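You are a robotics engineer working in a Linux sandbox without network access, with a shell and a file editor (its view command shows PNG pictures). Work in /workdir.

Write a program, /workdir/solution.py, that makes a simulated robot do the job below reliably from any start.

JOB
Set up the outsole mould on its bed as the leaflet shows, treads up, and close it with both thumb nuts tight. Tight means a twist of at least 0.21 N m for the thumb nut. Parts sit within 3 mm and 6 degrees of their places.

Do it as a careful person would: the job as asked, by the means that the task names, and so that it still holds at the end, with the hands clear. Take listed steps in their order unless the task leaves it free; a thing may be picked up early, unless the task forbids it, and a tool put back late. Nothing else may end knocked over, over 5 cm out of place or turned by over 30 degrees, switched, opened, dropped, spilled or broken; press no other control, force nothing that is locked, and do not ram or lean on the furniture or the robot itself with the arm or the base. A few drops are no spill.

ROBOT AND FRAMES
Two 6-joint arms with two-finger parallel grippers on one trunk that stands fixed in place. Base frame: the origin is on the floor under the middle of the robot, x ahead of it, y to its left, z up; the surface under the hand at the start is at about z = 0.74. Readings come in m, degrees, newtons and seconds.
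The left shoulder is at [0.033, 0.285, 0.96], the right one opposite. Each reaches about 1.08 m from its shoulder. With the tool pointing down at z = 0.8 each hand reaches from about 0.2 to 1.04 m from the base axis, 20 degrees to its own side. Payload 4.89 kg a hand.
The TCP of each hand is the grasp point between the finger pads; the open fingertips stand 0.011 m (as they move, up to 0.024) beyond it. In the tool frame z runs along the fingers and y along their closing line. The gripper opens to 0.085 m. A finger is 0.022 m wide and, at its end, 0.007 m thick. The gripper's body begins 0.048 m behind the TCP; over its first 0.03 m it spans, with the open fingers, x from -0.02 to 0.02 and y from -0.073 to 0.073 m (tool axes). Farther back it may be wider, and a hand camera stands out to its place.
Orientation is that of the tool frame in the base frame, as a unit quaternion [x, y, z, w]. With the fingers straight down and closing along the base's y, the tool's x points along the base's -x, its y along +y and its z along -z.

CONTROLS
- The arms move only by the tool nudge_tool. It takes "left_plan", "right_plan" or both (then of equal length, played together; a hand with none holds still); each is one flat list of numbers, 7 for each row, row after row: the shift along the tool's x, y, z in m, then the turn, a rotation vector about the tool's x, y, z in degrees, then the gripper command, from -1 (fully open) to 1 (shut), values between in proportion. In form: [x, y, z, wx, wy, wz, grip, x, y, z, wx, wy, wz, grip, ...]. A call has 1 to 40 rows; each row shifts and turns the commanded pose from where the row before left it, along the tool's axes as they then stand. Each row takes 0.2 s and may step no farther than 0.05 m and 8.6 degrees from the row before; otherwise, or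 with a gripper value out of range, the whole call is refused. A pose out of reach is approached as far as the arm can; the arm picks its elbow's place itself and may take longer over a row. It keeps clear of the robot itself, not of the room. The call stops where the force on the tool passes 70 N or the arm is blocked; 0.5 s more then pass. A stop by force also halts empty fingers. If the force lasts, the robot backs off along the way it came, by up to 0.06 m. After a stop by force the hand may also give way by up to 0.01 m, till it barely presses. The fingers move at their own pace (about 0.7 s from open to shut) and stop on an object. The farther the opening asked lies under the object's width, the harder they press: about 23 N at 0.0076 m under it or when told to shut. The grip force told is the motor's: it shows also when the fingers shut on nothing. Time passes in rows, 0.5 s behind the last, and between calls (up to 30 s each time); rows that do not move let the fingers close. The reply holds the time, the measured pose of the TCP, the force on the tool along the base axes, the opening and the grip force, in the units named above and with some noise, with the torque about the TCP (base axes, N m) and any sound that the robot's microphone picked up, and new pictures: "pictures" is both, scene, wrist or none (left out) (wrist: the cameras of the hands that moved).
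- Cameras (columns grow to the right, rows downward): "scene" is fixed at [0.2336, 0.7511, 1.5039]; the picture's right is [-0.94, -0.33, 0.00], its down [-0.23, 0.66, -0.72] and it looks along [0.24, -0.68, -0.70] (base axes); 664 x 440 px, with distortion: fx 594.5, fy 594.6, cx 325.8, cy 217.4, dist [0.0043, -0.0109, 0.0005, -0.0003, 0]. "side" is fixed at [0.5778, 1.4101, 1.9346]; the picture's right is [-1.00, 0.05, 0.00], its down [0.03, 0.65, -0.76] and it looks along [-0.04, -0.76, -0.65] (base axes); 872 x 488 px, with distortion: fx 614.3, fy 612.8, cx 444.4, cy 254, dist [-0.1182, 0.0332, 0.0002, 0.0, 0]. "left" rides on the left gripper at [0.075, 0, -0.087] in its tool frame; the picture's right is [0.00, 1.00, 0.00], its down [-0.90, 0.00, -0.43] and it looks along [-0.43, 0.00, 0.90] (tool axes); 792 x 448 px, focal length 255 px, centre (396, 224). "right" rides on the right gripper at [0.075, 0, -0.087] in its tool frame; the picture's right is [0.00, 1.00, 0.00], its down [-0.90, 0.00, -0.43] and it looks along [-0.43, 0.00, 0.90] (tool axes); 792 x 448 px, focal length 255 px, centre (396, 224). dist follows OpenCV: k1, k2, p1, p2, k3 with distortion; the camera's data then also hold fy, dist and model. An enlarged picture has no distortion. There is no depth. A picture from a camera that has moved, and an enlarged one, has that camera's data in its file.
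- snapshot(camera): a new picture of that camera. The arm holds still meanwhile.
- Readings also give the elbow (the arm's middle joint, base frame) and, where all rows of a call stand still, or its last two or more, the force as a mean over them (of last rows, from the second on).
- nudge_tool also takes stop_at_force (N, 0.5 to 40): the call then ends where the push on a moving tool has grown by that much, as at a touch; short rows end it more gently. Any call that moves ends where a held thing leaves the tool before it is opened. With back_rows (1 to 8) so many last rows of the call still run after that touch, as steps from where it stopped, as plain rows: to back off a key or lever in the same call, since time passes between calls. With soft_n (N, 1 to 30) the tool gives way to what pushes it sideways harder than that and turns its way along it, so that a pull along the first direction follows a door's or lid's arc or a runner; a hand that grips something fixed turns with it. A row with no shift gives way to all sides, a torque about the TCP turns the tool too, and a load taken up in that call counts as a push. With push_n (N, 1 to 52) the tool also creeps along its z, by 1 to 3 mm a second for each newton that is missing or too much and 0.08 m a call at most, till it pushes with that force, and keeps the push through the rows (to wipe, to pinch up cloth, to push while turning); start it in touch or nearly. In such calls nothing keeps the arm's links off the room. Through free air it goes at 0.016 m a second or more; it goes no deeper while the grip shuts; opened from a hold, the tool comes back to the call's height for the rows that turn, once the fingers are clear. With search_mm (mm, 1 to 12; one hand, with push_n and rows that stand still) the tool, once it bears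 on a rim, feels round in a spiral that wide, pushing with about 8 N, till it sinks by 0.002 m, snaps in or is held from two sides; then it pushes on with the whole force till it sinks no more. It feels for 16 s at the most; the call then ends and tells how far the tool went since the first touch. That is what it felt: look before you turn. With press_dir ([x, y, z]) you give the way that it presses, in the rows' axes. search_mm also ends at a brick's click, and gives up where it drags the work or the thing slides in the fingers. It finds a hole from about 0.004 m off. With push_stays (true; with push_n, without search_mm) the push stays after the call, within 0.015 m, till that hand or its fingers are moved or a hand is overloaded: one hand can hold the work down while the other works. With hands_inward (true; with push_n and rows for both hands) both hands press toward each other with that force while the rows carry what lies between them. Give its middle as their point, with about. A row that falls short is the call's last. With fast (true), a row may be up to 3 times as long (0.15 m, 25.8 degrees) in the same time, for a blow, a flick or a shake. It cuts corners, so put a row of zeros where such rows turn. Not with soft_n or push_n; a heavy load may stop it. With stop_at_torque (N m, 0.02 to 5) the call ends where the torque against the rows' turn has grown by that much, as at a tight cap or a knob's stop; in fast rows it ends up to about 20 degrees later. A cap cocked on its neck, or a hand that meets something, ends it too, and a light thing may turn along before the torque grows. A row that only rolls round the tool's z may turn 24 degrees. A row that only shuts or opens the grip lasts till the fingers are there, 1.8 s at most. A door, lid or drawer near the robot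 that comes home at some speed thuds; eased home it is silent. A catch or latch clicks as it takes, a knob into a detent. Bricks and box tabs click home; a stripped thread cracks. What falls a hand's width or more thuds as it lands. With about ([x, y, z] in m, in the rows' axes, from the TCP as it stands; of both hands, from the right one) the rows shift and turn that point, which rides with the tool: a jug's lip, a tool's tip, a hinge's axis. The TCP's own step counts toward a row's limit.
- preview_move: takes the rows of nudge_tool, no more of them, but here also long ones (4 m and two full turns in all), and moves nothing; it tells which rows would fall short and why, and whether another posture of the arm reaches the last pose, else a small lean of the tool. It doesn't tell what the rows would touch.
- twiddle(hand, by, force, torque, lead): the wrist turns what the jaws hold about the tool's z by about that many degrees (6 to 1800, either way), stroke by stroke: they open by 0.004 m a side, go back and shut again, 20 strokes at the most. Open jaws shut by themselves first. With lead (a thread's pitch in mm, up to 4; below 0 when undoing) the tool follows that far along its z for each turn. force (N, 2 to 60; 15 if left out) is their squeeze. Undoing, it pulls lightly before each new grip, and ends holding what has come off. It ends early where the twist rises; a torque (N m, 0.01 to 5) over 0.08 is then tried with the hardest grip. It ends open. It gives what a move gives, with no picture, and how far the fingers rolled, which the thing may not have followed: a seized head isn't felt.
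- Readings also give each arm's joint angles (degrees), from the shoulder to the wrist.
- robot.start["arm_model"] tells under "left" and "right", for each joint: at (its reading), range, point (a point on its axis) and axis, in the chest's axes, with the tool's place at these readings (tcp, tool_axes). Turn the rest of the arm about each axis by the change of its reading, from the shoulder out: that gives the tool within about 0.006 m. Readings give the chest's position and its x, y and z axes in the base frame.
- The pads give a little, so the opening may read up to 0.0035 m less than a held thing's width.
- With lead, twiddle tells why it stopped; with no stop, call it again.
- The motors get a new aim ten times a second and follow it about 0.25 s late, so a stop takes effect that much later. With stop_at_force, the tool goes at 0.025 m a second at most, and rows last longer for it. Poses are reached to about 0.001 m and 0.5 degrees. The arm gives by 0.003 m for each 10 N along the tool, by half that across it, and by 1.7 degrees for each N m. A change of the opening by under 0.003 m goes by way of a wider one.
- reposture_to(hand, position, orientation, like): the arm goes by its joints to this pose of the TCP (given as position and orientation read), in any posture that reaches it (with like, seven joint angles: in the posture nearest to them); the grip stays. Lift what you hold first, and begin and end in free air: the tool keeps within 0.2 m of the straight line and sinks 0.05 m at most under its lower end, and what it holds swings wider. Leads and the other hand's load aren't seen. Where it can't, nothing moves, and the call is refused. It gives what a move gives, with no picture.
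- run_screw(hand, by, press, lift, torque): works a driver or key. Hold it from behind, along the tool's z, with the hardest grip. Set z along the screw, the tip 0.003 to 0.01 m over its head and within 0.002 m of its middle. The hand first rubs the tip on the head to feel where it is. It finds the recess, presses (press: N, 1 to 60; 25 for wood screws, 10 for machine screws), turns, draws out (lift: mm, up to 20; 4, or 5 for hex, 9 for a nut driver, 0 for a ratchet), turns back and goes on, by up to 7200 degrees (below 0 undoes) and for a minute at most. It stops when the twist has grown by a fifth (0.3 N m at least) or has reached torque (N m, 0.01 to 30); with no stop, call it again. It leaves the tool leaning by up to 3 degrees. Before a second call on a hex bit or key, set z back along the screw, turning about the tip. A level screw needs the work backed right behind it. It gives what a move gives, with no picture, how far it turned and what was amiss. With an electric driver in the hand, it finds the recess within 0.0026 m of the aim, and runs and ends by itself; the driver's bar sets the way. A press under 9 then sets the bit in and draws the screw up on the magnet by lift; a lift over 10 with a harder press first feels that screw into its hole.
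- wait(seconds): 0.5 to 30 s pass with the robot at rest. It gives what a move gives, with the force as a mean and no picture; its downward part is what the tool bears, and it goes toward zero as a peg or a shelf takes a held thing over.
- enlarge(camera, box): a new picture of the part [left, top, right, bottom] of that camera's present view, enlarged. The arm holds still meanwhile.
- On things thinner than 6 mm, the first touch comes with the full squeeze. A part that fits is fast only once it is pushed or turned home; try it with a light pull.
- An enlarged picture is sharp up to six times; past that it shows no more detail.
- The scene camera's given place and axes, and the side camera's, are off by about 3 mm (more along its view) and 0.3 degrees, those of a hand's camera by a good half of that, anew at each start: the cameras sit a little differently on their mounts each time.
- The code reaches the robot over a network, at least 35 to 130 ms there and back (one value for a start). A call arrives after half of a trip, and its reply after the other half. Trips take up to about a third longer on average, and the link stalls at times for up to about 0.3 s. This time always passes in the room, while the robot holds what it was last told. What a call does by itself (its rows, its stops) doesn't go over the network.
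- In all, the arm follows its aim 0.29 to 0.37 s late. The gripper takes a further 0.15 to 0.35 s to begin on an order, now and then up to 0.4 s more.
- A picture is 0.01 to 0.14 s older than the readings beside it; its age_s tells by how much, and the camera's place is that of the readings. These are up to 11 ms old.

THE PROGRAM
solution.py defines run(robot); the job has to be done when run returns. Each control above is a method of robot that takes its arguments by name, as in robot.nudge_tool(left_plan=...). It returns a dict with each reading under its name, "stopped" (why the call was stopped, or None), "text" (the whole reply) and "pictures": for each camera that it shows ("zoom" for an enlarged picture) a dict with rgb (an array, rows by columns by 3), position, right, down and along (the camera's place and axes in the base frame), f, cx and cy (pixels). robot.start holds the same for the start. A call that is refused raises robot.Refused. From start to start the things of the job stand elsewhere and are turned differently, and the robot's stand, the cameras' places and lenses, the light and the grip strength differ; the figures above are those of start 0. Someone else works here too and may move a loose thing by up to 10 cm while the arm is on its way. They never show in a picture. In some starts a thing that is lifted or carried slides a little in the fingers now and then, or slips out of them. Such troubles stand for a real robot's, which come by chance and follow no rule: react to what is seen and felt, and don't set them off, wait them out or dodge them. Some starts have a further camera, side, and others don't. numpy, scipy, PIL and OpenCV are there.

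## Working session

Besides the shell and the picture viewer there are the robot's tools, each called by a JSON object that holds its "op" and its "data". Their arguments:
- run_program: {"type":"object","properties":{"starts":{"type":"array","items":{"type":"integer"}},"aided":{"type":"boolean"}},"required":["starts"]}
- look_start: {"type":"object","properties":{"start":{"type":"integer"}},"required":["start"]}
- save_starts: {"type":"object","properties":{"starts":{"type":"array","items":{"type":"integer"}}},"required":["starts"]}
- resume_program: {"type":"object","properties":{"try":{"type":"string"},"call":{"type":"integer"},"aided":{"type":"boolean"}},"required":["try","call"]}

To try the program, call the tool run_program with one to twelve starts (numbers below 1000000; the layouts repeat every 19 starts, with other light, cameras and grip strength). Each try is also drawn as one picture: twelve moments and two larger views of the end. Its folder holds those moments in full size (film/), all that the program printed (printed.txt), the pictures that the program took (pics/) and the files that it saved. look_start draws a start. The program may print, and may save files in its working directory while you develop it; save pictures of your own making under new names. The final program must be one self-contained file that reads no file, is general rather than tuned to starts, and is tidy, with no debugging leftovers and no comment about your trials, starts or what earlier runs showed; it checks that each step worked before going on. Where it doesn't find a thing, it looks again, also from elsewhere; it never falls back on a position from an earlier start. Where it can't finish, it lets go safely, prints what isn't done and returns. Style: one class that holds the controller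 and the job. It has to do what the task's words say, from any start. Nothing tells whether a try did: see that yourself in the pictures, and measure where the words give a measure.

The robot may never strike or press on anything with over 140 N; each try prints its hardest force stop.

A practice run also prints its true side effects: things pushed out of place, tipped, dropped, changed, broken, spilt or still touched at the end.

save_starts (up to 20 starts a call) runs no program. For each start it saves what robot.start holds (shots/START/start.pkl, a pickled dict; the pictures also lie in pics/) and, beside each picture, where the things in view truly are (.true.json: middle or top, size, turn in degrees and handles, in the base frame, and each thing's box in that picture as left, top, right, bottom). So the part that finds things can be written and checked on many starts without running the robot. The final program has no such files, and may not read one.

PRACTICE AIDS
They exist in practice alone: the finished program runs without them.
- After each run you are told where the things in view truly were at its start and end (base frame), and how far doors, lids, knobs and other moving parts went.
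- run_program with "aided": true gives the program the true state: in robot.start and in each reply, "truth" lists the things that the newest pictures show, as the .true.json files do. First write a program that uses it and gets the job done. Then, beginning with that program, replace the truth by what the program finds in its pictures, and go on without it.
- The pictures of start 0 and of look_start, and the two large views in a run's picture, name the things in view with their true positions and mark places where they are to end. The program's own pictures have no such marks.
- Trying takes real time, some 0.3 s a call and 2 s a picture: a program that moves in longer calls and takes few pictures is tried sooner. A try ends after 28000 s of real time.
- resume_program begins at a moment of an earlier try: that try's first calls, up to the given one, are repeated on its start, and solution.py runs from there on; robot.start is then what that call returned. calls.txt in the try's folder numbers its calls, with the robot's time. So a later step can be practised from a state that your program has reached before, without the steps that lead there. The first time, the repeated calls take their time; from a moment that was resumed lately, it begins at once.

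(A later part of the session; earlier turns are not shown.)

```bash
cd /workdir; sed -n 1,330p src/e_setter.py
```

```text
# ---------------------------------------------------------------- the controller and the job

class MouldSetter:
    """One hand works at a time while the other waits at the side. A step that goes wrong raises RuntimeError."""

    def __init__(self, robot):
        self.robot, self.reading = robot, robot.start
        self.hand, self.opening = "right", OPEN
        self.aim = self.tool
        self.lenses = robot.start["pictures"]
        self.mounts = dict.fromkeys(SIDE, CAMERA_MOUNT)
        self.bed = pose((0.57, 0, TABLE), (0, 0, -90))
        self.parts = []
        self.grasp = None
        self.last_handled = None
        self.tight = False

    # ------------------------------------------------------------ moving

    @property
    def tool(self):
        matrix = pose(self.reading[f"{self.hand}_position"])
        matrix[:3, :3] = Rotation.from_quat(self.reading[f"{self.hand}_orientation"]).as_matrix()
        return matrix

    @property
    def width(self):
        return self.reading[f"{self.hand}_width"]

    def play(self, path, **options):
        """Runs the tool through the poses; tells whether it got to the end without a stop."""
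        steps = [inverse(a) @ b for a, b in zip([self.aim] + path, path)]
        rows = [[*step[:3, 3], *turn_of(step), 1 - 2 * self.opening / OPEN] for step in steps]
        for first in range(0, len(rows), 40):
            plan = {f"{self.hand}_plan": np.ravel(rows[first:first + 40]).tolist()}
            self.reading = self.robot.nudge_tool(**plan, **options)
            if self.reading["stopped"]:
                break
        error = inverse(path[-1]) @ self.tool
        on_course = not self.reading["stopped"] and np.linalg.norm(error[:3, 3]) < 0.003
        self.aim = path[-1] @ pose(0.4 * error[:3, 3], 0.4 * turn_of(error)) if on_course else self.tool
        if self.grasp is not None:
            part, part.pose = self.grasp.part, self.tool @ self.grasp.hold
            if self.width < self.grasp.width - 0.007 or "left the tool" in (self.reading["stopped"] or ""):
                self.grasp = None
                raise RuntimeError(f"the {part.shape.name} slipped out of the fingers")
        return not self.reading["stopped"]

    def obstacles(self, hand, without=None):
        without = without if self.grasp is None else self.grasp.part
        parts = [(part.shape, part.pose) for part in self.parts if part is not without]
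        fixtures = [(shape, self.bed @ matrix) for shape, matrix in FIXTURES]
        return parts + fixtures + [(BED, self.bed), (WAITING_HAND, pose(WAITING_PLACE * (1, -SIDE[hand], 1)))]

    def room(self, hand, tools, spheres, obstacles):
        """For each tool pose: the gap from the spheres to the nearest thing, how much reach or distance from
        the walls is left, and the last joint's angle."""
        centres = np.einsum("nij,sj->nsi", tools[:, :3, :3], spheres[:, :3]) + tools[:, None, :3, 3]
        reach, roll, wrist = arm_posture(hand, tools)
        centres, radii = np.concatenate([centres, wrist], 1), np.r_[spheres[:, 3], np.full(3, WRIST_RADIUS)]
        local = apply(inverse(self.bed), centres)
        walls = (np.minimum(SIDE_WALL - local[..., 0], BACK_WALL - local[..., 1]) - radii).min(1)
        gaps = np.full(centres.shape[:2], 0.03)
        for shape, matrix in obstacles:
            low, high = (bound(apply(matrix, shape.hull), axis=0) for bound in (np.min, np.max))
            margin = radii[:, None] + 0.03
            near = ((centres > low - margin) & (centres < high + margin)).all(2)
            if near.any():
                distance = distance_to(shape, matrix, centres[near]) - np.broadcast_to(radii, near.shape)[near]
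                gaps[near] = np.minimum(gaps[near], distance)
        return gaps.min(1), np.minimum(reach, walls), roll

    def moving_spheres(self):
        """The spheres of the working hand and of what it holds."""
        if self.grasp is None:
            return hand_spheres(self.opening)
        hull = apply(self.grasp.hold, self.grasp.part.shape.hull)
        return np.vstack([hand_spheres(self.grasp.width), np.c_[hull, np.full(len(hull), MM)]])

    def inward(self, tool):
        """The tool pose drawn in from the walls and the leaflet."""
        local = inverse(self.bed) @ tool
        local[:2, 3] = np.minimum(local[:2, 3], (0.3, -0.02))
        return self.bed @ local

    def route(self, goal):
        """A free way to the goal that keeps the last joint in its range, or None."""
        start, spheres, obstacles = self.aim, self.moving_spheres(), self.obstacles(self.hand)
        gaps, spare, _ = self.room(self.hand, np.array([start, goal]), spheres, obstacles)
        least_gap, least_spare = min(0.012, gaps.min() - MM), min(0.0, spare.min() - MM)
        top = max(start[2, 3], goal[2, 3])
        leave, arrive = raised(start, top - start[2, 3]), raised(goal, top - goal[2, 3])
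        halfway = tool_pose(self.inward(pose((leave[:3, 3] + arrive[:3, 3]) / 2))[:3, 3], yaw_and_lean(start)[0])
        ways = [(start, goal), (start, leave, arrive, goal), (start, leave, halfway, arrive, goal),
                (start, leave, self.inward(leave), self.inward(arrive), arrive, goal),
                (start, raised(leave, 0.06), raised(halfway, 0.08), raised(arrive, 0.06), goal)]
        for way, extra_turn in product(ways, (0, 360, -360)):
            legs = enumerate(zip(way, way[1:]), 1)
            path = [at for leg, ends in legs for at in glide(*ends, extra_turn * (leg == (len(way) + 1) // 2))]
            gaps, spare, roll = self.room(self.hand, np.array([start] + path + [goal]), spheres, obstacles)
            if gaps.min() >= least_gap and spare.min() >= least_spare and np.abs(np.diff(roll)).max() < 90 \
                    and np.abs(roll[1:]).max() < max(ROLL_RANGE + 5, abs(roll[0])):
                return path
        return None

    def travel(self, goal):
        """Goes to the goal through free air and comes to rest there."""
        path = self.route(goal)
        if path is None:
            raise RuntimeError("there is no free way for the hand")
        if not self.play(path + [goal] * 2):
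            raise RuntimeError(f"the move was {self.reading['stopped']}")

    def feel(self, goal, force, step=0.005):
        """Moves slowly toward the goal; tells whether it got there without a touch."""
        return self.play(glide(self.aim, goal, step=step, step_degrees=2) + [goal] * 2, stop_at_force=force)

    def set_opening(self, opening):
        self.opening = opening
        self.play([self.aim] * 2)

    def hover(self, tool, spheres):
        """The tool pose at the height where the spheres pass over all that lies on the table."""
        lying = [part for part in self.parts if self.grasp is None or part is not self.grasp.part]
        top = max([TABLE + STUD_TOP * MM] + [apply(part.pose, part.shape.hull)[:, 2].max() for part in lying])
        return raised(tool, top + 0.018 - lowest_point(tool, spheres))

    def rise(self):
        """Lifts the hand, and what it holds, straight up into free air."""
        goal = self.hover(self.aim, self.moving_spheres())
        if goal[2, 3] > self.aim[2, 3] + MM and not self.play(glide(self.aim, goal, step=0.012) + [goal] * 2):
            raise RuntimeError(f"the lift was {self.reading['stopped']}")

    def use(self, hand):
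        """Makes this the working hand; the other one goes to wait at its side."""
        if hand != self.hand:
            self.withdraw()
            self.hand = hand
            self.aim = self.tool

    def withdraw(self):
        self.opening = OPEN
        self.travel(tool_pose(WAITING_PLACE * (1, SIDE[self.hand], 1)))

    # ------------------------------------------------------------ looking

    def view(self, points=None, margin=0.008):
        """A picture from the working hand, enlarged so that it just shows the points."""
        lens = self.lenses[self.hand]
        size = np.array(lens["rgb"].shape[1::-1])
        low, high = np.zeros(2), size
        if points is not None:
            wide = Record(camera=self.tool @ self.mounts[self.hand], f=lens["f"], centre=(lens["cx"], lens["cy"]))
            pixels = project(wide, points)
            border = margin * wide.f / np.linalg.norm(points - wide.camera[:3, 3], axis=1).min()
            low, high = np.clip(pixels.min(0) - border, 0, size), np.clip(pixels.max(0) + border, 0, size)
        extent = np.floor(size * max(1 / 6, *((high - low) / size)))
        corner = np.clip(np.round((low + high - extent) / 2), 0, size - extent)
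        frame = [int(value) for value in (*corner, *(corner + extent))]
        picture = self.robot.enlarge(camera=self.hand, box=frame)["pictures"]["zoom"]
        tool = self.tool
        axes = np.c_[picture["right"], picture["down"], picture["along"]]
        tool[:3, :3] = Rotation.from_matrix(axes @ CAMERA_MOUNT[:3, :3].T).as_matrix()
        return Record(rgb=picture["rgb"], f=picture["f"], centre=np.array([picture["cx"], picture["cy"]]) - 0.5,
                      hand=self.hand, tool=tool, camera=tool @ self.mounts[self.hand], opening=self.width,
                      blurred={}, things=[])

    def view_from(self, tools, points):
        """A list with a picture of the points from the first of the tool poses that is free; empty if none is."""
        self.opening = OPEN
        gaps, spare, roll = self.room(self.hand, np.array(tools), hand_spheres(OPEN), self.obstacles(self.hand))
        for tool, free in zip(tools, (gaps > 0.012) & (spare > 0.01) & (np.abs(roll) < ROLL_RANGE)):
            if free and self.route(tool) is not None:
                self.travel(tool)
                return [self.view(points)]
        return []

    def look_round(self, points, sides=((-0.06, 0), (0.06, 0))):
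        """Close pictures of the points from several sides, each given as a shift aside and a pitch."""
        centre, views = (points.min(0) + points.max(0)) / 2, []
        for aside, pitch in sides:
            ways = product((0.2, 0.28), (pitch, pitch - 20), (yaw_and_lean(self.aim)[0], 0, 45, -45))
            views += self.view_from([viewpoint(centre, yaw, lean, far, aside) for far, lean, yaw in ways], points)
        return views

    def among_things(self, views, shape, matrix, part=None):
        """The views that show the shape at that pose, told which other things may hide some of it."""
        centre = middle(shape, matrix)[None]
        things = [thing for thing in self.obstacles(self.hand, part) if distance_to(*thing, centre) < shape.size + 0.03]
        return [Record(**{**vars(view), "things": things}) for view in showing(views, shape, matrix)]

    def find_bed(self):
        self.use("left")
        for x, y in ((0.62, 0.03), (0.75, 0.03), (0.5, 0.03), (0.62, -0.12), (0.62, 0.2)):
            self.travel(tool_pose((x, y, 1.08)))
            views = [self.view()]
            guesses = [fit(views, BED, guess, spread_of((20, 20, 5), (0.01, 0.01, 30)), reaches=WIDE[:-1])
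                       for guess in candidates(views, BED, pose((0, 0, TABLE)), (0.35, -0.35, 1.0, 0.35), 3)]
            scores = [agreement(views, BED, guess) for guess in guesses]
            if scores and max(scores) > 0.35:
                self.bed = guesses[np.argmax(scores)]
                return
        raise RuntimeError("the bed was not found")

    def calibrate(self):
        """Measures the bed and both hand cameras together, from views that differ in turn, lean and distance."""
        views, centre = [], apply(self.bed, (0, 0, BED_TOP * MM))
        for hand in SIDE:
            self.use(hand)
            for yaw, pitch, distance, aside in CALIBRATION_VIEWS:
                tool = viewpoint(centre, SIDE[hand] * yaw, pitch, distance, aside)
                views += self.view_from([tool], apply(self.bed, BED.points))
        self.bed, self.mounts = calibrate(views, self.bed)
        if agreement(views, BED, self.bed) < 0.5:
            raise RuntimeError("the bed could not be measured")

    def survey(self):
        """Looks over the whole table and finds the loose parts that are not where they were."""
        views, first = [], not self.parts
        self.parts = [part for part in self.parts if part.seat is not None or part is not self.last_handled]
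        for hand in (self.hand, *(set(SIDE) - {self.hand})):
            self.use(hand)
            for x, y in SURVEY_SPOTS:
                spot = apply(self.bed, (-SIDE[hand] * x, y, 0))
                tools = [viewpoint(spot, 0, -lean, 0.33 + lean / 600) for lean in (0, 15, 30)]
                views += self.view_from(tools, spot + np.array([(-0.12, 0, 0), (0.12, 0, 0)]))
        self.parts = [part for part in self.parts if part.seat is not None or self.is_still_there(part, views)]
        table = np.tile(self.bed[:2, 3], 2) + (-0.37, -0.58, 0.37, 0.53)
        if first:
            self.identify(views, table)
        for shape in self.missing():
            self.hunt(shape, views, table)

    def is_still_there(self, part, views):
        """Whether the views show the part about where it was. Its pose is measured anew."""
        views = self.among_things(views, part.shape, part.pose, part)
        part.pose = fit(views, part.shape, part.pose) if views else part.pose
        return bool(views) and agreement(views, part.shape, part.pose) > 0.45

    def missing(self):
        """The shapes of the parts whose places are not known, each as often as it is missing."""
        shapes = [seat.shape for seat in SEATS]
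        for part in self.parts:
            shapes.pop([shape is part.shape for shape in shapes].index(True))
        return shapes

    def is_vacant(self, shape, matrix):
        core = apply(matrix, [(0, 0, shape.height / 2)] if shape.round else shape.patches * (1, 1, 0.5))
        return all(distance_to(other, at, core).mean() > MM for other, at in self.obstacles(self.hand))

    def identify(self, views, area):
        """Finds those missing parts that stand upright on the table."""
        pool = []
        for shape in {shape.name: shape for shape in self.missing()}.values():
            for guess in candidates(views, shape, rests(shape)[0], area, 80 if shape.round else 10):
                near = showing(views, shape, guess)
                if near and self.is_vacant(shape, guess):
                    found = fit(near, shape, guess)
                    if has_colour(near, shape, found):
                        pool.append((agreement(near, shape, found), Record(shape=shape, pose=found, seat=None)))
        for score, part in sorted(pool, key=lambda entry: -entry[0]):
            wanted = any(shape is part.shape for shape in self.missing())
            if score > 0.5 and wanted and self.is_vacant(part.shape, part.pose):
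                self.parts.append(part)

    def hunt(self, shape, views, table):
        """Finds a part that has been moved or has fallen: anywhere on the table, on other things near where it
        was last handled, or partly in its seat. The likeliest spots are looked at closely."""
        guesses = [guess for rest in rests(shape) for guess in candidates(views, shape, rest, table, 40)
                   if self.is_vacant(shape, guess)]
        guesses += [raised(self.target(seat), height) for seat in SEATS for height in np.arange(0, seat.entry, 0.004)
                    if seat.shape is shape and not self.is_filled(seat)]
        last = self.last_handled
        if last is not None and last.shape is shape:
            spot = np.array([*last.pose[:2, 3], TABLE + 0.02])
            views = views + self.look_over(spot + np.array([(-0.1, -0.1, 0), (0.1, 0.1, 0)]))
            guesses += [last.pose] + self.lying_near(views, shape, spot, 0.15, 8)
        pool = sorted((self.measure(views, shape, guess) for guess in guesses), key=lambda find: -find.score)
        finds = []
        while pool and pool[0].score > 0.2 and len(finds) < 6 and all(find.score < 0.65 for find in finds):
            spot = middle(shape, pool[0].pose)
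            near = [np.linalg.norm(middle(shape, find.pose) - spot) < 0.015 for find in pool]
            close = self.look_over(spot + (shape.size + 0.005) * np.array([(-1, -1, 0), (1, 1, 0)]))
            guesses = [find.pose for find in islice(compress(pool, near), 8)]
            finds.append(self.best_find(close, shape, guesses + self.lying_near(close, shape, spot, 0.025, 2)))
            pool = list(compress(pool, np.logical_not(near)))
        self.parts += sorted((find for find in finds if find.score > 0.55), key=lambda find: -find.score)[:1]

    def look_over(self, points):
        self.use("left" if points[:, 1].mean() > 0 else "right")
        return self.look_round(points, THREE_SIDES)

    def lying_near(self, views, shape, spot, distance, count):
        """Likely poses of the shape near the spot, resting in any way on the table or on other things."""
        area, things = np.tile(spot[:2], 2) + distance * np.array([-1, -1, 1, 1]), self.obstacles(self.hand)
        return [settled(shape, guess, things) for rest, level in product(rests(shape), LEVELS)
                for guess in candidates(views, shape, raised(rest, level), area, count)]

    def best_find(self, views, shape, guesses):
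        """The best fit from any of the guesses, tried again in other attitudes for as long as that improves it."""
        best = max((self.measure(views, shape, guess) for guess in guesses), key=lambda find: find.score)
        for _ in range(4 * (best.score > 0.25)):
            before, rivals = best.score, [self.measure(views, shape, guess) for guess in attitudes(shape, best.pose)]
            best = max([best] + rivals, key=lambda find: find.score)
            if best.score < before + 0.02:
                break
        return best

    def measure(self, views, shape, guess):
        """The part that the views show near the guess, with a score for how well they show it and its colour."""
        near = self.among_things(views, shape, guess)
        if len(near) < 2:
            return Record(shape=shape, pose=guess, seat=None, score=0.0)
        found = right_way_round(near, shape, fit(near, shape, guess, FREE, reaches=WIDE[2 * shape.round:]))
        buried = 30 < lean_of(found) < 150 and any(distance_to(*thing, middle(shape, found)[None]) < 0.004
                                                   for thing in near[0].things)
        score = 0.0 if buried else agreement_all_round(near, shape, found) * has_colour(near, shape, found)
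        return Record(shape=shape, pose=found, seat=None, score=score)

    # ------------------------------------------------------------ planning

    def rate(self, hand, tools, openings, part):
        """How unwelcome each tool pose is for work on the part, with the fingers between those openings.
        Once the part is in the hand, a pose that is just too tight still counts as possible."""
        tools = np.array(tools)
        spheres = np.vstack([hand_spheres(opening) for opening in openings])
        gaps, spare, roll = self.room(hand, tools, spheres, self.obstacles(hand, part))
        spare = np.minimum(spare, self.room(hand, raised(tools, 0.1), spheres[:1], [])[1])
        cost = np.maximum(0, 1 - gaps / 0.01) * 3 + np.maximum(0, 1 - spare / 0.06) + np.abs(roll) / 400
        gaps = np.minimum(gaps, [lowest_point(tool, spheres) - TABLE for tool in tools])
```

```bash
cd /workdir; sed -n 330,640p src/e_setter.py
```

```text
        gaps = np.minimum(gaps, [lowest_point(tool, spheres) - TABLE for tool in tools])
        leeway = 0.0 if self.grasp is None else 0.003
        possible = (gaps + leeway > 0.8 * MM) & (spare + leeway > 0.004) & (np.abs(roll) < ROLL_RANGE + leeway / MM)
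        return np.where(possible, cost, np.inf)

    def picks(self, part):
        """The different possible grasps of the part, the best first."""
        options, ways = [], list(grasps(part.shape, part.pose))
        for hand, width, slack in product(SIDE, {way[1] for way in ways}, (0.016, 0.008, 0.005)):
            tools, _, costs = zip(*(way for way in ways if way[1] == width))
            opening = min(OPEN, width + slack)
            costs = costs + self.rate(hand, tools, (width, opening), part)
            options += [Record(part=part, hand=hand, width=width, opening=opening, hold=inverse(tool) @ part.pose,
                               cost=cost + 0.3 * (hand != self.hand) + 0.008 / slack)
                        for tool, cost in zip(tools, costs) if cost < np.inf]
        distinct = {}
        for option in sorted(options, key=lambda option: option.cost):
            distinct.setdefault((option.hand, *option.hold[:3, 2].round(1), *option.hold[:3, 3].round(3)), option)
        return list(distinct.values())

    def placing(self, grasp, target, most_lean=MOST_LEAN):
        """The best of the part's poses at the target for that grasp, and how unwelcome it is."""
        poses, leans = leanings(grasp, target)
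        costs, apt = np.full(len(poses), np.inf), leans < most_lean
        if apt.any():
            tools, openings = poses[apt] @ inverse(grasp.hold), (grasp.width, grasp.width + RELEASE)
            costs[apt] = self.rate(grasp.hand, tools, openings, grasp.part) + leans[apt] / 15
        return poses[np.argmin(costs)], costs.min()

    def target(self, seat):
        """Where the seat is, going by the part that it is in, if any."""
        base = next((part.pose @ inverse(part.shape.home) for part in self.parts if part.shape is seat.on), self.bed)
        return base @ seat.pose

    def seating(self, grasp, seat):
        """The part's pose where the fingers' way into the seat ends, and how unwelcome the grasp is there."""
        end = raised(self.target(seat), seat.drop + seat.thread)
        return self.placing(grasp, end, 0 if seat.thread and not is_coaxial(grasp) else MOST_LEAN)

    def direct_plan(self, parts, seat):
        """The best grasp that both picks one of the parts up and sets it in the seat, or None."""
        best = None
        for grasp in sorted((grasp for part in parts for grasp in self.picks(part)), key=lambda grasp: grasp.cost):
            if best is not None and grasp.cost >= best.cost - 1:
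                break
            grasp.cost += self.seating(grasp, seat)[1]
            if grasp.cost < (np.inf if best is None else best.cost):
                best = grasp
        return best

    def free_spots(self, part, rest):
        """Poses for the part, lying as in rest on clear table, the nearest to it first."""
        grid = np.array(list(product(np.arange(-0.4, 0.41, 0.04), np.arange(-0.28, 0.13, 0.04), [0.0])))
        spots = sorted(apply(self.bed, grid), key=lambda spot: np.linalg.norm(spot - part.pose[:3, 3]))
        obstacles = self.obstacles(self.hand, part)
        for spot, yaw in product(spots, [0] if part.shape.round and abs(rest[2, 2]) > 0.99 else range(0, 360, 30)):
            matrix = pose((*spot[:2], 0), (0, 0, yaw)) @ rest
            points = apply(matrix, np.vstack([part.shape.hull[::2], np.zeros(3)]))
            if all(distance_to(shape, at, points).min() > 0.04 for shape, at in obstacles):
                yield matrix

    def leads_on(self, part, spot, tilt, seat):
        """Whether the part, lying at the spot with that tilt, can go to the seat or be righted a quarter turn."""
        here, part.pose = part.pose, spot
        if tilt:
            nearer = pose((*spot[:2, 3], 0)) @ resting(part.shape, tilt - 90)
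            goals = [nearer @ pose(turn=nearer[2, :3] * yaw) for yaw in (range(0, 360, 45) if tilt > 90 else [0])]
            possible = any(self.placing(grasp, goal)[1] < 6 for grasp in self.picks(part) for goal in goals)
        else:
            onward = self.direct_plan([part], seat)
            possible = onward is not None and onward.cost < 6
        part.pose = here
        return possible

    def relay_plan(self, part, seat):
        """A grasp, and a free spot to take the part to, that bring it nearer to being set in the seat."""
        options = self.picks(part)
        for tilt in range(0, int(lean_of(part.pose)) + 60 if part.shape.round else 1, 90):
            rest = resting(part.shape, tilt)
            apt = [grasp for grasp in options if leanings(grasp, rest)[1].min() < MOST_LEAN][:24]
            for spot in islice(self.free_spots(part, rest), (240 if tilt == 90 else 60) * bool(apt)):
                grasp = next((grasp for grasp in apt if self.placing(grasp, spot)[1] < 6), None)
                if grasp is not None and self.leads_on(part, spot, tilt, seat):
                    return grasp, spot
        raise RuntimeError(f"there is no way to grip the {part.shape.name}")

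    # ------------------------------------------------------------ handling

    def look_at(self, part):
        return self.view(apply(part.pose, part.shape.hull), margin=0.012)

    def reach(self, grasp):
        """Takes a last look at the part and brings the open fingers down round it."""
        part = self.last_handled = grasp.part
        self.use(grasp.hand)
        self.opening = grasp.opening
        self.travel(self.hover(part.pose @ inverse(grasp.hold), hand_spheres(grasp.opening)))
        if not self.is_still_there(part, [self.look_at(part)]):
            raise RuntimeError(f"the {part.shape.name} is no longer where it was")
        tool = part.pose @ inverse(grasp.hold)
        if not self.feel(tool, 4) and apart(self.tool, tool) > 0.0025:
            raise RuntimeError(f"the fingers met something on their way to the {part.shape.name}")

    def pick(self, grasp):
        part = grasp.part
        self.reach(grasp)
        self.set_opening(0)
        if abs(self.width - grasp.width + 0.001) > 0.004:
            self.set_opening(grasp.opening)
            raise RuntimeError(f"the {part.shape.name} is not between the fingers")
        self.grasp, grasp.origin, grasp.hold = grasp, part.pose, inverse(self.tool) @ part.pose
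        self.rise()
        self.check_hold()

    def check_hold(self):
        """Measures how the held part sits in the fingers; gives how far any point of it has moved."""
        grasp, shape = self.grasp, self.grasp.part.shape
        view = self.look_at(grasp.part)
        score, seen = in_fingers(view, shape, view.tool @ grasp.hold)
        if score < 0.35:
            raise RuntimeError(f"the {shape.name} does not show in the fingers as it should")
        before, grasp.hold = grasp.hold, inverse(view.tool) @ seen
        return np.linalg.norm(apply(grasp.hold, shape.hull) - apply(before, shape.hull), axis=1).max()

    def put(self, plan, entry, force):
        """Carries the held part to where the plan has it go, and lowers it until it bears with that force."""
        grasp = self.grasp
        for _ in range(3):
            goal, cost = plan()
            if cost == np.inf:
                raise RuntimeError(f"the {grasp.part.shape.name} cannot be set down as it is held")
            self.travel(self.hover(goal @ inverse(grasp.hold), self.moving_spheres()))
            self.feel(raised(goal @ inverse(grasp.hold), entry + 0.012), 4)
            if self.check_hold() < 0.003:
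                break
            self.rise()
        tool = goal @ inverse(grasp.hold)
        self.feel(raised(tool, entry + 0.003), 4)
        self.feel(raised(tool, -0.006 if force else 0), force or 4, step=0.002)
        if entry and self.tool[2, 3] > tool[2, 3] + 0.0025:
            self.play([self.aim] * 2, push_n=10, search_mm=4, press_dir=(-tool[2, :3]).tolist())
        if self.tool[2, 3] > tool[2, 3] + np.clip(entry / 2, 0.0035, 0.005):
            raise RuntimeError(f"the {grasp.part.shape.name} does not go down into its place")
        return goal

    def release(self):
        self.grasp = None
        self.set_opening(min(OPEN, self.width + RELEASE))
        self.rise()

    def let_go(self):
        """Puts a held part back where it came from, or else straight down, and lifts the open hand clear."""
        if self.grasp is not None:
            with suppress(RuntimeError):
                self.rise()
                self.travel(self.hover(self.grasp.origin @ inverse(self.grasp.hold), self.moving_spheres()))
        if self.grasp is not None:
            with suppress(RuntimeError):
                self.feel(raised(self.aim, TABLE - lowest_point(self.aim, hand_spheres(self.width))), 3)
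        self.release()

    def twist(self, degrees, **options):
        """Turns the nut between the fingers on along its thread, and lets go of it.
        Gives how far the fingers rolled, and the twist at which the nut stopped them, if it did."""
        self.grasp = None
        self.reading = self.robot.twiddle(hand=self.hand, by=degrees, lead=THREAD_PITCH, **options)
        self.aim, self.opening = self.tool, self.width
        rolled, why = self.reading["fingers rolled"], self.reading["stopped"] or ""
        told = re.search(r"([0-9.]+) N m", why)
        self.release()
        return rolled, TWIST if "torque asked for" in why else float(told[1]) if told else 0.0

    # ------------------------------------------------------------ the job

    def is_filled(self, seat):
        return any(part.seat is seat for part in self.parts)

    def place_for(self, seat, matrix):
        """Where the seat is; on a thread, as high up its lower half as the given pose."""
        target = self.target(seat)
        return raised(target, np.clip(matrix[2, 3] - target[2, 3], 0, seat.thread / 2))

    def is_at(self, seat, matrix):
        shape, place = seat.shape, self.place_for(seat, matrix)
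        turn = lean_of(matrix) if shape.round else np.linalg.norm(turn_of(inverse(place) @ matrix))
        return turn < 4.5 and np.linalg.norm(middle(shape, matrix) - middle(shape, place)) < 0.0025

    def sits(self, part, seat, views):
        """Whether the views show the part in the seat. If so, its pose is measured anew."""
        shape, target = part.shape, self.target(seat)
        views = self.among_things(views, shape, target, part)
        if not views:
            return False
        fits = [fit(views, shape, raised(target, height), SEATED) for height in np.arange(0, seat.thread + MM, 0.002)]
        seen = max(fits, key=lambda at: agreement(views, shape, at))
        if agreement(views, shape, seen) < 0.4 or not self.is_at(seat, seen):
            return False
        part.pose = fit(views, shape, self.place_for(seat, seen))
        return True

    def confirm(self, part, seat):
        """Looks whether the part sits in the seat, and notes that."""
        part.seat, self.last_handled = None, part
        hull = apply(self.target(seat), part.shape.hull)
        if not self.sits(part, seat, self.look_round(np.vstack([hull, hull + seat.thread * UP]))):
            raise RuntimeError(f"the {part.shape.name} does not sit in its place")
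        part.seat = seat

    def fill(self, seat):
        """Sets a part in the seat; one that has fallen on the bed goes first."""
        loose = [part for part in self.parts if part.shape is seat.shape and part.seat is None]
        if not loose:
            raise RuntimeError(f"the {seat.shape.name} was not found")
        there = [part for part in loose if self.is_at(seat, part.pose)]
        fallen = [part for part in loose if (np.abs(inverse(self.bed) @ part.pose)[:2, 3] < (0.15, 0.08)).all()
                  and not any(self.is_at(other, part.pose) for other in SEATS if other.shape is seat.shape)]
        self.confirm(there[0] if there else self.fetch(fallen or loose, seat), seat)

    def fetch(self, loose, seat):
        """Takes one of the loose parts to the seat, by way of a free spot if it has to be gripped anew."""
        for _ in range(5):
            grasp = self.direct_plan(loose, seat)
            if grasp is not None:
                self.pick(grasp)
                self.put(lambda: self.seating(grasp, seat), seat.entry - seat.drop - seat.thread, 0 if seat.drop else 8)
                if seat.thread:
                    self.twist(1080)
                else:
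                    self.release()
                return grasp.part
            grasp, spot = self.relay_plan(loose[0], seat)
            self.pick(grasp)
            goal = self.put(lambda: self.placing(grasp, spot), 0, 3)
            self.release()
            grasp.part.pose = goal
        raise RuntimeError(f"the {seat.shape.name} could not be gripped in a useful way")

    def review(self, shapes):
        """Looks whether the seated parts of these shapes are still in their seats."""
        views = self.look_round(apply(self.bed, [(-0.135, -0.06, 0.02), (0.135, 0.06, 0.07)]), THREE_SIDES)
        for part in self.parts:
            if part.shape in shapes and not self.sits(part, part.seat, views):
                self.confirm(part, part.seat)

    def tighten(self):
        """Runs the nuts down by turns, so that the lid stays level, until one after the other holds its twist."""
        nuts, holding = [part for part in self.parts if part.shape is NUT], 0
        for nut in nuts * NUT_VISITS:
            gap = (nut.pose - self.target(nut.seat))[2, 3] / MM
            grasp = next(filter(is_coaxial, self.picks(nut)), None)
            if grasp is None:
                raise RuntimeError("there is no way to turn the thumb nut")
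            self.reach(grasp)
            down = gap < 1.5
            rolled, twist = self.twist(720 if down else 360 * (gap - 0.5) / THREAD_PITCH, torque=TWIST, force=60)
            self.confirm(nut, nut.seat)
            holding = holding + 1 if down and twist > 1.25 * TIGHT and rolled < 180 else 0
            if holding == len(nuts):
                return
        raise RuntimeError("the thumb nuts do not get tight")

    def assemble(self):
        """Does the steps of the leaflet that are still to do."""
        for step, seat in enumerate(SEATS):
            if not self.is_filled(seat):
                if seat.shape is LID:
                    self.review([earlier.shape for earlier in SEATS[:step]])
                self.fill(seat)
        self.tighten()
        self.tight = True
        self.review([BUSH])

    def work(self):
        """Does the job; after a step that went wrong it lets go, looks at everything again and goes on."""
        self.find_bed()
        self.calibrate()
        setbacks = Counter()
        while True:
            try:
                self.let_go()
                self.survey()
                return self.assemble()
            except (RuntimeError, self.robot.Refused) as trouble:
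                progress = sum(map(self.is_filled, SEATS))
                setbacks[progress] += 1
                if setbacks[progress] > RETRIES:
                    raise
                print(f"Looking again: {trouble}.")

    def run(self):
        try:
            self.work()
        except Exception as trouble:
            print(f"Stopping: {trouble}.")
        for step in (self.let_go, self.withdraw):
            with suppress(RuntimeError, self.robot.Refused):
                step()
        undone = [f"the {seat.shape.name} is not in its place" for seat in SEATS if not self.is_filled(seat)]
        undone += [] if self.tight else ["the thumb nuts are not tight"]
        print("Not done: " + "; ".join(undone) + "." if undone else "The mould is set up and closed.")


def run(robot):
    MouldSetter(robot).run()
```

```bash
cd /workdir/dev; cat mk.sh tail.py x_drop.py ed.py util.py dry.py; ls; ls ../runs | tail -30
```

```text
#!/bin/bash
cd /workdir && cat src/[a-z]_*.py > dev/lib.py
if [ "$1" = final ]; then cp dev/lib.py solution.py; else cat dev/lib.py dev/tail.py "$@" > solution.py; fi
python3 -c "import ast;ast.parse(open('/workdir/solution.py').read())"


# ---- development logging
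import pickle as _pk, time as _time, traceback as _tb
np.set_printoptions(precision=2, suppress=True, linewidth=200)
_LOG, _STATES = [], []
_say = print
_file = open('log.txt', 'w')
_depth = [0]
def _note(*a):
    _say(' ' * _depth[0], *a, sep=' ', file=_file, flush=True)
def print(*a):
    _note('SAID', *a); _say('#%d' % _JOB[0].robot.n, *a)
_JOB = []
def _fmt(a):
    if isinstance(a, np.ndarray) and a.shape == (4, 4):
        return '<%s %s>' % (np.round(a[:3, 3] * 1e3, 1), np.round(turn_of(a), 1) if a[2, 2] > -0.3 else np.round(np.r_[yaw_and_lean(a)[0], yaw_and_lean(a)[1][:2]], 1))
    if isinstance(a, Record) and hasattr(a, 'shape'):
        return a.shape.name + (_fmt(a.pose) if hasattr(a, 'pose') else '')
    if isinstance(a, Record) and hasattr(a, 'solids'):
        return a.name
    if isinstance(a, Record) and hasattr(a, 'rgb'):
        return 'view%d' % a.number
    if isinstance(a, Record):
        return '{' + ' '.join(k + '=' + _fmt(v) for k, v in vars(a).items() if k not in ('opening', 'origin')) + '}'
    if isinstance(a, (list, tuple)):
        return '[' + ', '.join(_fmt(x) for x in a[:3]) + (' ...%d' % len(a) if len(a) > 3 else '') + ']'
    if isinstance(a, float):
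        return '%.4f' % a
    if isinstance(a, np.ndarray) and a.size > 8:
        return 'array'
    if callable(a):
        return 'f'
    return str(a)
_TRUTH = []
class _Spy:
    def __init__(s, robot):
        s.robot, s.start, s.Refused, s.n = robot, robot.start, robot.Refused, 0
    def __getattr__(s, name):
        def call(**kw):
            s.n += 1
            r = getattr(s.robot, name)(**kw)
            j = _JOB[0]; h = j.hand
            if name not in ('enlarge', 'snapshot'):
                extra = {k: v for k, v in kw.items() if not k.endswith('_plan') and k not in ('hand', 'press_dir')}
                rows = len(kw.get(h + '_plan', [])) // 7
                t = pose(r[h + '_position']); t[:3, :3] = Rotation.from_quat(r[h + '_orientation']).as_matrix()
                _note('#%d t=%.0f %s %s %d %s -> %s w=%.1f g=%.0f F=%s T=%s %s' % (s.n, r['time_s'], name[:5], h[0], rows, extra or '', _fmt(t), r[h + '_width'] * 1e3, r[h + '_gripper_force'], r.get(h + '_mean force', r[h + '_contact_force']), r[h + '_torque'], (r['stopped'] or '').replace('; the commanded pose is now the measured one', '')[:200]))
                lines = [l for l in r['text'].split('\n') if l and not l.startswith(('left_', 'right_', 'chest', 'time_s', 'stopped'))]
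                if lines:
                    _note('   TEXT', lines)
            if r.get('truth'):
                _TRUTH[:] = [r['truth']]
            return r
        return call
_SCORES = []
_agreement = agreement
def agreement(views, shape, matrix):
    a = _agreement(views, shape, matrix)
    _SCORES.append((a, matrix))
    return a
def _wrap(name):
    f = getattr(MouldSetter, name)
    def g(self, *a, **k):
        if name in ('fill', 'tighten', 'survey'):
            _STATES.append(dict(call=self.robot.n, step=name, hand=self.hand, bed=self.bed, mounts=self.mounts, last=None if self.last_handled is None else (self.last_handled.shape.name, self.last_handled.pose),
                                parts=[(p.shape.name, p.pose, next((i for i, s in enumerate(SEATS) if s is p.seat), None)) for p in self.parts]))
        _note(name, *[_fmt(x) for x in a], *['%s=%s' % (n, _fmt(v)) for n, v in k.items()])
        _depth[0] += 1
        t = _time.process_time(); n = len(_SCORES)
        before = self.grasp.hold if self.grasp else None
        try:
            r = f(self, *a, **k)
        finally:
            _depth[0] -= 1
            if name == 'check_hold' and self.grasp:
                _note('HOLD', self.grasp.part.shape.name, np.array([s[0] for s in _SCORES[n:]][:1] + [max(s[0] for s in _SCORES[n:])]), (self.grasp.hold - before)[:3, 3] * 1e3, turn_of(self.grasp.hold @ inverse(before)))
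            if name == 'reach' and _SCORES[n:]:
                _note('SEEN', a[0].part.shape.name, '%.2f' % _SCORES[-1][0], _fmt(_SCORES[-1][1]))
            if name == 'sits' and _SCORES[n:]:
                e = inverse(self.target(a[1])) @ _SCORES[-1][1]
                _note('SITS', a[0].shape.name, '%.2f' % _SCORES[-1][0], e[:3, 3] * 1e3, turn_of(e))
            if name == 'survey':
                for p in self.parts:
                    if p.seat is None: _note('  PART', _fmt(p))
        if r is not None or _time.process_time() - t > 2:
            _note('=', name, _fmt(r), '(%.1fs)' % (_time.process_time() - t) if _time.process_time() - t > 2 else '')
        return r
    setattr(MouldSetter, name, g)
_QUIET = set('play obstacles room moving_spheres inward route view view_from among_things measure seating is_filled tool travel use withdraw set_opening feel hover rate missing is_vacant placing target picks free_spots look_at rise look_round is_at place_for is_still_there best_find lying_near look_over leads_on'.split())
for _n, _f in list(vars(MouldSetter).items()):
    if callable(_f) and not _n.startswith('_') and _n not in _QUIET:
        _wrap(_n)
_view = MouldSetter.view
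def _v(self, *a, **k):
    _TRUTH[:] = []
    v = _view(self, *a, **k)
    v.number = len(_LOG)
    import inspect
    _LOG.append(dict(jpg=cv2.imencode('.jpg', v.rgb[..., ::-1], [cv2.IMWRITE_JPEG_QUALITY, 95, cv2.IMWRITE_JPEG_SAMPLING_FACTOR, cv2.IMWRITE_JPEG_SAMPLING_FACTOR_444])[1], f=v.f, centre=v.centre, hand=v.hand, tool=v.tool, camera=v.camera, opening=v.opening,
                     call=self.robot.n, by=[fr.function for fr in inspect.stack(0)[1:16] if fr.function != 'g'], bed=self.bed, truth=list(_TRUTH),
                     parts=[(p.shape.name, p.pose) for p in self.parts], held=(self.grasp.part.shape.name, self.grasp.hold) if self.grasp else None))
    _note('#%d view%d' % (self.robot.n, v.number))
    return v
MouldSetter.view = _v
_init = MouldSetter.__init__
def _i(self, robot):
    _JOB[:] = [self]
    _init(self, robot)
MouldSetter.__init__ = _i
_run = run
def run(robot):
    try:
        _run(_Spy(robot))
    except Exception:
        _note(_tb.format_exc()); _say(_tb.format_exc()[-600:])
    j = _JOB[0]
    _note('bed', _fmt(j.bed), {h: _fmt(inverse(CAMERA_MOUNT) @ m) for h, m in j.mounts.items()})
    _pk.dump(dict(views=_LOG, states=_STATES, bed=j.bed, mounts=j.mounts, jpeg=True, parts=[(p.shape.name, p.pose) for p in j.parts]), open('log.pkl', 'wb'))
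_put = MouldSetter.put
_DROPS = {}
def _dput(self, plan, entry, force):
    rng = _DROPS.setdefault('rng', np.random.default_rng(int(abs(self.bed[0, 3]) * 1e7) % 100000))
    shape = self.grasp.part.shape
    n = sum(map(self.is_filled, SEATS))
    if n not in _DROPS and len(_DROPS) < 5 and rng.random() < (0.2 if shape is PIN else 0.45 if shape.round else 0.2):
        _DROPS[n] = 1
        goal, cost = plan()
        path = self.route(self.hover(goal @ inverse(self.grasp.hold), self.moving_spheres()))
        k = int(len(path) * rng.uniform(0.1, 1.0))
        self.play(path[:k + 1])
        _note('DROP', shape.name, _fmt(self.tool))
        grasp, self.grasp = self.grasp, None
        self.opening = min(OPEN, self.width + 0.006); self.play([self.aim] * 3)
        self.grasp = grasp; self.opening = 0; self.play([self.aim] * 3)
    return _put(self, plan, entry, force)
MouldSetter.put = _dput
def sub(path, old, new):
    path = '/workdir/src/' + {'a': 'a_geometry', 'b': 'b_shapes', 'c': 'c_robot', 'd': 'd_vision', 'e': 'e_setter'}[path] + '.py'
    s = open(path).read()
    assert s.count(old) == 1, (path, old, s.count(old))
    open(path, 'w').write(s.replace(old, new))
def between(path, start, end, new):
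    path = '/workdir/src/' + {'a': 'a_geometry', 'b': 'b_shapes', 'c': 'c_robot', 'd': 'd_vision', 'e': 'e_setter'}[path] + '.py'
    s = open(path).read()
    assert s.count(start) == 1, (start, s.count(start))
    i = s.index(start); j = s.index(end, i + 1) if end else len(s)
    open(path, 'w').write(s[:i] + new + s[j:])
from lib import *
import pickle, time, json, glob
def mkview(p, tool=None, opening=0.085, err=np.eye(4)):
    cam=np.eye(4); cam[:3,:3]=np.c_[p['right'],p['down'],p['along']]; cam[:3,3]=p['position']
    u,_,vt=np.linalg.svd(cam[:3,:3]); cam[:3,:3]=u@vt
    t=cam@inverse(CAMERA_MOUNT)
    if tool is not None: t[:3,3]=tool
    return Record(rgb=p['rgb'],f=p['f'],centre=np.array([p['cx'],p['cy']])-0.5,camera=t@CAMERA_MOUNT@err,tool=t,opening=opening,blurred={})
def truth(s):
    T={}
    for f in sorted(glob.glob(f'/workdir/shots/{s}/pics/*.true.json')):
        for t in json.load(open(f))['things']: T[(t['name'],tuple(t['centre']))]=t
    return list(T.values())
def yaw(m): return np.degrees(np.arctan2(m[1,0],m[0,0]))
def draw(view, items, scale=1, reach=1.5e-3):
    im=cv2.resize(view.rgb[...,::-1].copy(),None,fx=scale,fy=scale,interpolation=cv2.INTER_CUBIC)
    for shape,m in items:
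        p,a,o,sh=find_edges(view,shape,m,reach)
        for q,oo in zip(project(view,p),o):
            c=(0,0,255) if not np.isfinite(oo) else (0,255,0) if abs(oo)<0.6e-3 else (0,255,255)
            cv2.circle(im,tuple(np.round((q+0.5)*scale-0.5).astype(int)),1,c,-1)
    return im
def load(run):
    d=pickle.load(open(glob.glob(f'/workdir/runs/{run}/log.pkl')[0],'rb'))
    V=[]
    for k,v in enumerate(d['views']):
        r=Record(**v,blurred={},number=k,things=[]); r.rgb=cv2.imdecode(v['jpg'],1)
        if d.get('jpeg'): r.rgb=r.rgb[...,::-1].copy()
        V.append(r)
    return d,V
def sheet(ims,cols,name='/tmp/a.png',scale=1):
    ims=[cv2.resize(i,(int(792*scale),int(448*scale)),interpolation=cv2.INTER_AREA) for i in ims]
    while len(ims)%cols: ims.append(ims[0]*0)
    cv2.imwrite(name,np.vstack([np.hstack(ims[i:i+cols]) for i in range(0,len(ims),cols)]))
np.set_printoptions(precision=2,suppress=True,linewidth=200)
RUNS=['007_start%d'%s for s in (1,5,10,17)]+['008_start%d'%s for s in (0,2,3,4,6,7,8,9,11,12,13,14)]
TN={'heel insert':'heel tread insert','arch insert':'arch tread insert','toe insert':'toe tread insert','blue side ring':'side ring','yellow side ring':'side ring','lid':'mould lid'}
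SH={s.shape.name:s.shape for s in SEATS}
class R0:
    Refused=Exception
    start=pickle.load(open('/workdir/shots/0/start.pkl','rb'))

def restore(state):
    j=MouldSetter(R0); j.bed=state['bed']; j.mounts=state['mounts']; j.hand=state['hand']
    j.parts=[Record(shape=SH[n],pose=p,seat=None if i is None else SEATS[i]) for n,p,i in state['parts']]
    if state['last']: j.last_handled=Record(shape=SH[state['last'][0]],pose=state['last'][1],seat=None)
    return j

def things(v):
    if not v.truth: return []
    T=v.truth[0]; return T['things'] if isinstance(T,dict) else T
def true_of(v,name,near):
    c=[t for t in things(v) if t['name']==TN.get(name,name)]
    return min(c,key=lambda t:np.linalg.norm(np.array(t['centre'])-near)) if c else None
R13=['013_start%d'%s for s in (1,2,4,7,10,13,15,17)]
def case(f):
    c=pickle.load(open(f,'rb'))
    for v in c['survey']+c['hunt']: v.rgb=cv2.imdecode(v.jpg,1)[...,::-1].copy(); v.blurred={}; v.things=[]
    return restore(c['state']),SH[c['name']],c['truth'],c['survey'],c['hunt']
from util import *
class Dry(MouldSetter):
    @property
    def tool(s): return getattr(s,'_t',{}).get(s.hand,tool_pose(WAITING_PLACE*(1,SIDE[s.hand],1)))
    @property
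    def width(s): return s.grasp.width if s.grasp else s._w if s.opening==0 else s.opening
    def play(s,path,**o):
        s._t[s.hand]=s.aim=path[-1]
        if s.grasp: s.grasp.part.pose=s.aim@s.grasp.hold
        return True
    def feel(s,goal,force,step=0.005): return s.play([raised(goal,0.006) if step<0.003 and force!=4 else goal])
    def look_at(s,p): return None
    def is_still_there(s,p,v): return True
    def check_hold(s): return 0
    def pick(s,g): s._w=g.width-0.001; s.n+=1; s.leans.append(round(180-lean_of(g.part.pose@inverse(g.hold)))); super().pick(g)
    def twist(s,*a,**k): s.release()

def setup(f):
    s,m0=pickle.load(open(f,'rb'))
    j=restore(s); j.__class__=Dry; j._t={}; j.aim=j.tool; j.n=0; j.leans=[]
    seat=next(x for x in SEATS if not j.is_filled(x)); sh=seat.shape
    part=next(p for p in j.parts if p.shape is sh and p.seat is None); part.pose=m0
    return j,part,seat
def fm(a): return '<%s %s>'%(np.round(a[:3,3]*1e3),np.round(np.r_[yaw_and_lean(a)[0],yaw_and_lean(a)[1][:2]]))
base.py
cal0.pkl
dry.py
e1.py
e2.py
e3.py
e4.py
e5.py
e6.py
e7.py
e8.py
e9.py
ed.py
lay_007_start1.pkl
lay_007_start10.pkl
lay_007_start17.pkl
lay_007_start5.pkl
lay_008_start0.pkl
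lay_008_start11.pkl
lay_008_start12.pkl
lay_008_start13.pkl
lay_008_start14.pkl
lay_008_start2.pkl
lay_008_start3.pkl
lay_008_start4.pkl
lay_008_start6.pkl
lay_008_start7.pkl
lay_008_start8.pkl
lay_008_start9.pkl
lib.py
m1.py
m2.py
m2b.py
m3.py
m4.py
m5.py
m6.py
m7.py
m8.py
mk.sh
mkcases.py
mkres.py
pocket.npy
rim.npy
t1.py
t10.py
t11.py
t12.py
t13.py
t14.py
t15.py
t16.py
t17.py
t18.py
t19.py
t2.py
t20.py
t21.py
t22.py
t23.py
t24.py
t25.py
t26.py
t27.py
t28.py
t29.py
t3.py
t30.py
t31.py
t4.py
t5.py
t6.py
t7.py
t8.py
t9.py
tail.py
treads.npy
util.py
vis0.py
x0.npy
x_arm.py
x_drop.py
x_nut1.py
x_nut2.py
x_nut3.py
xa.npy
xb.npy
xc.npy
009_start0
009_start2
010_start0
011_start0
012_start0
013_start1
013_start10
013_start13
013_start15
013_start17
013_start2
013_start4
013_start7
014_start100
014_start101
014_start102
014_start103
014_start104
014_start105
014_start106
014_start107
015_start106
016_start103
016_start108
016_start109
016_start110
016_start111
016_start112
016_start113
016_start114
```

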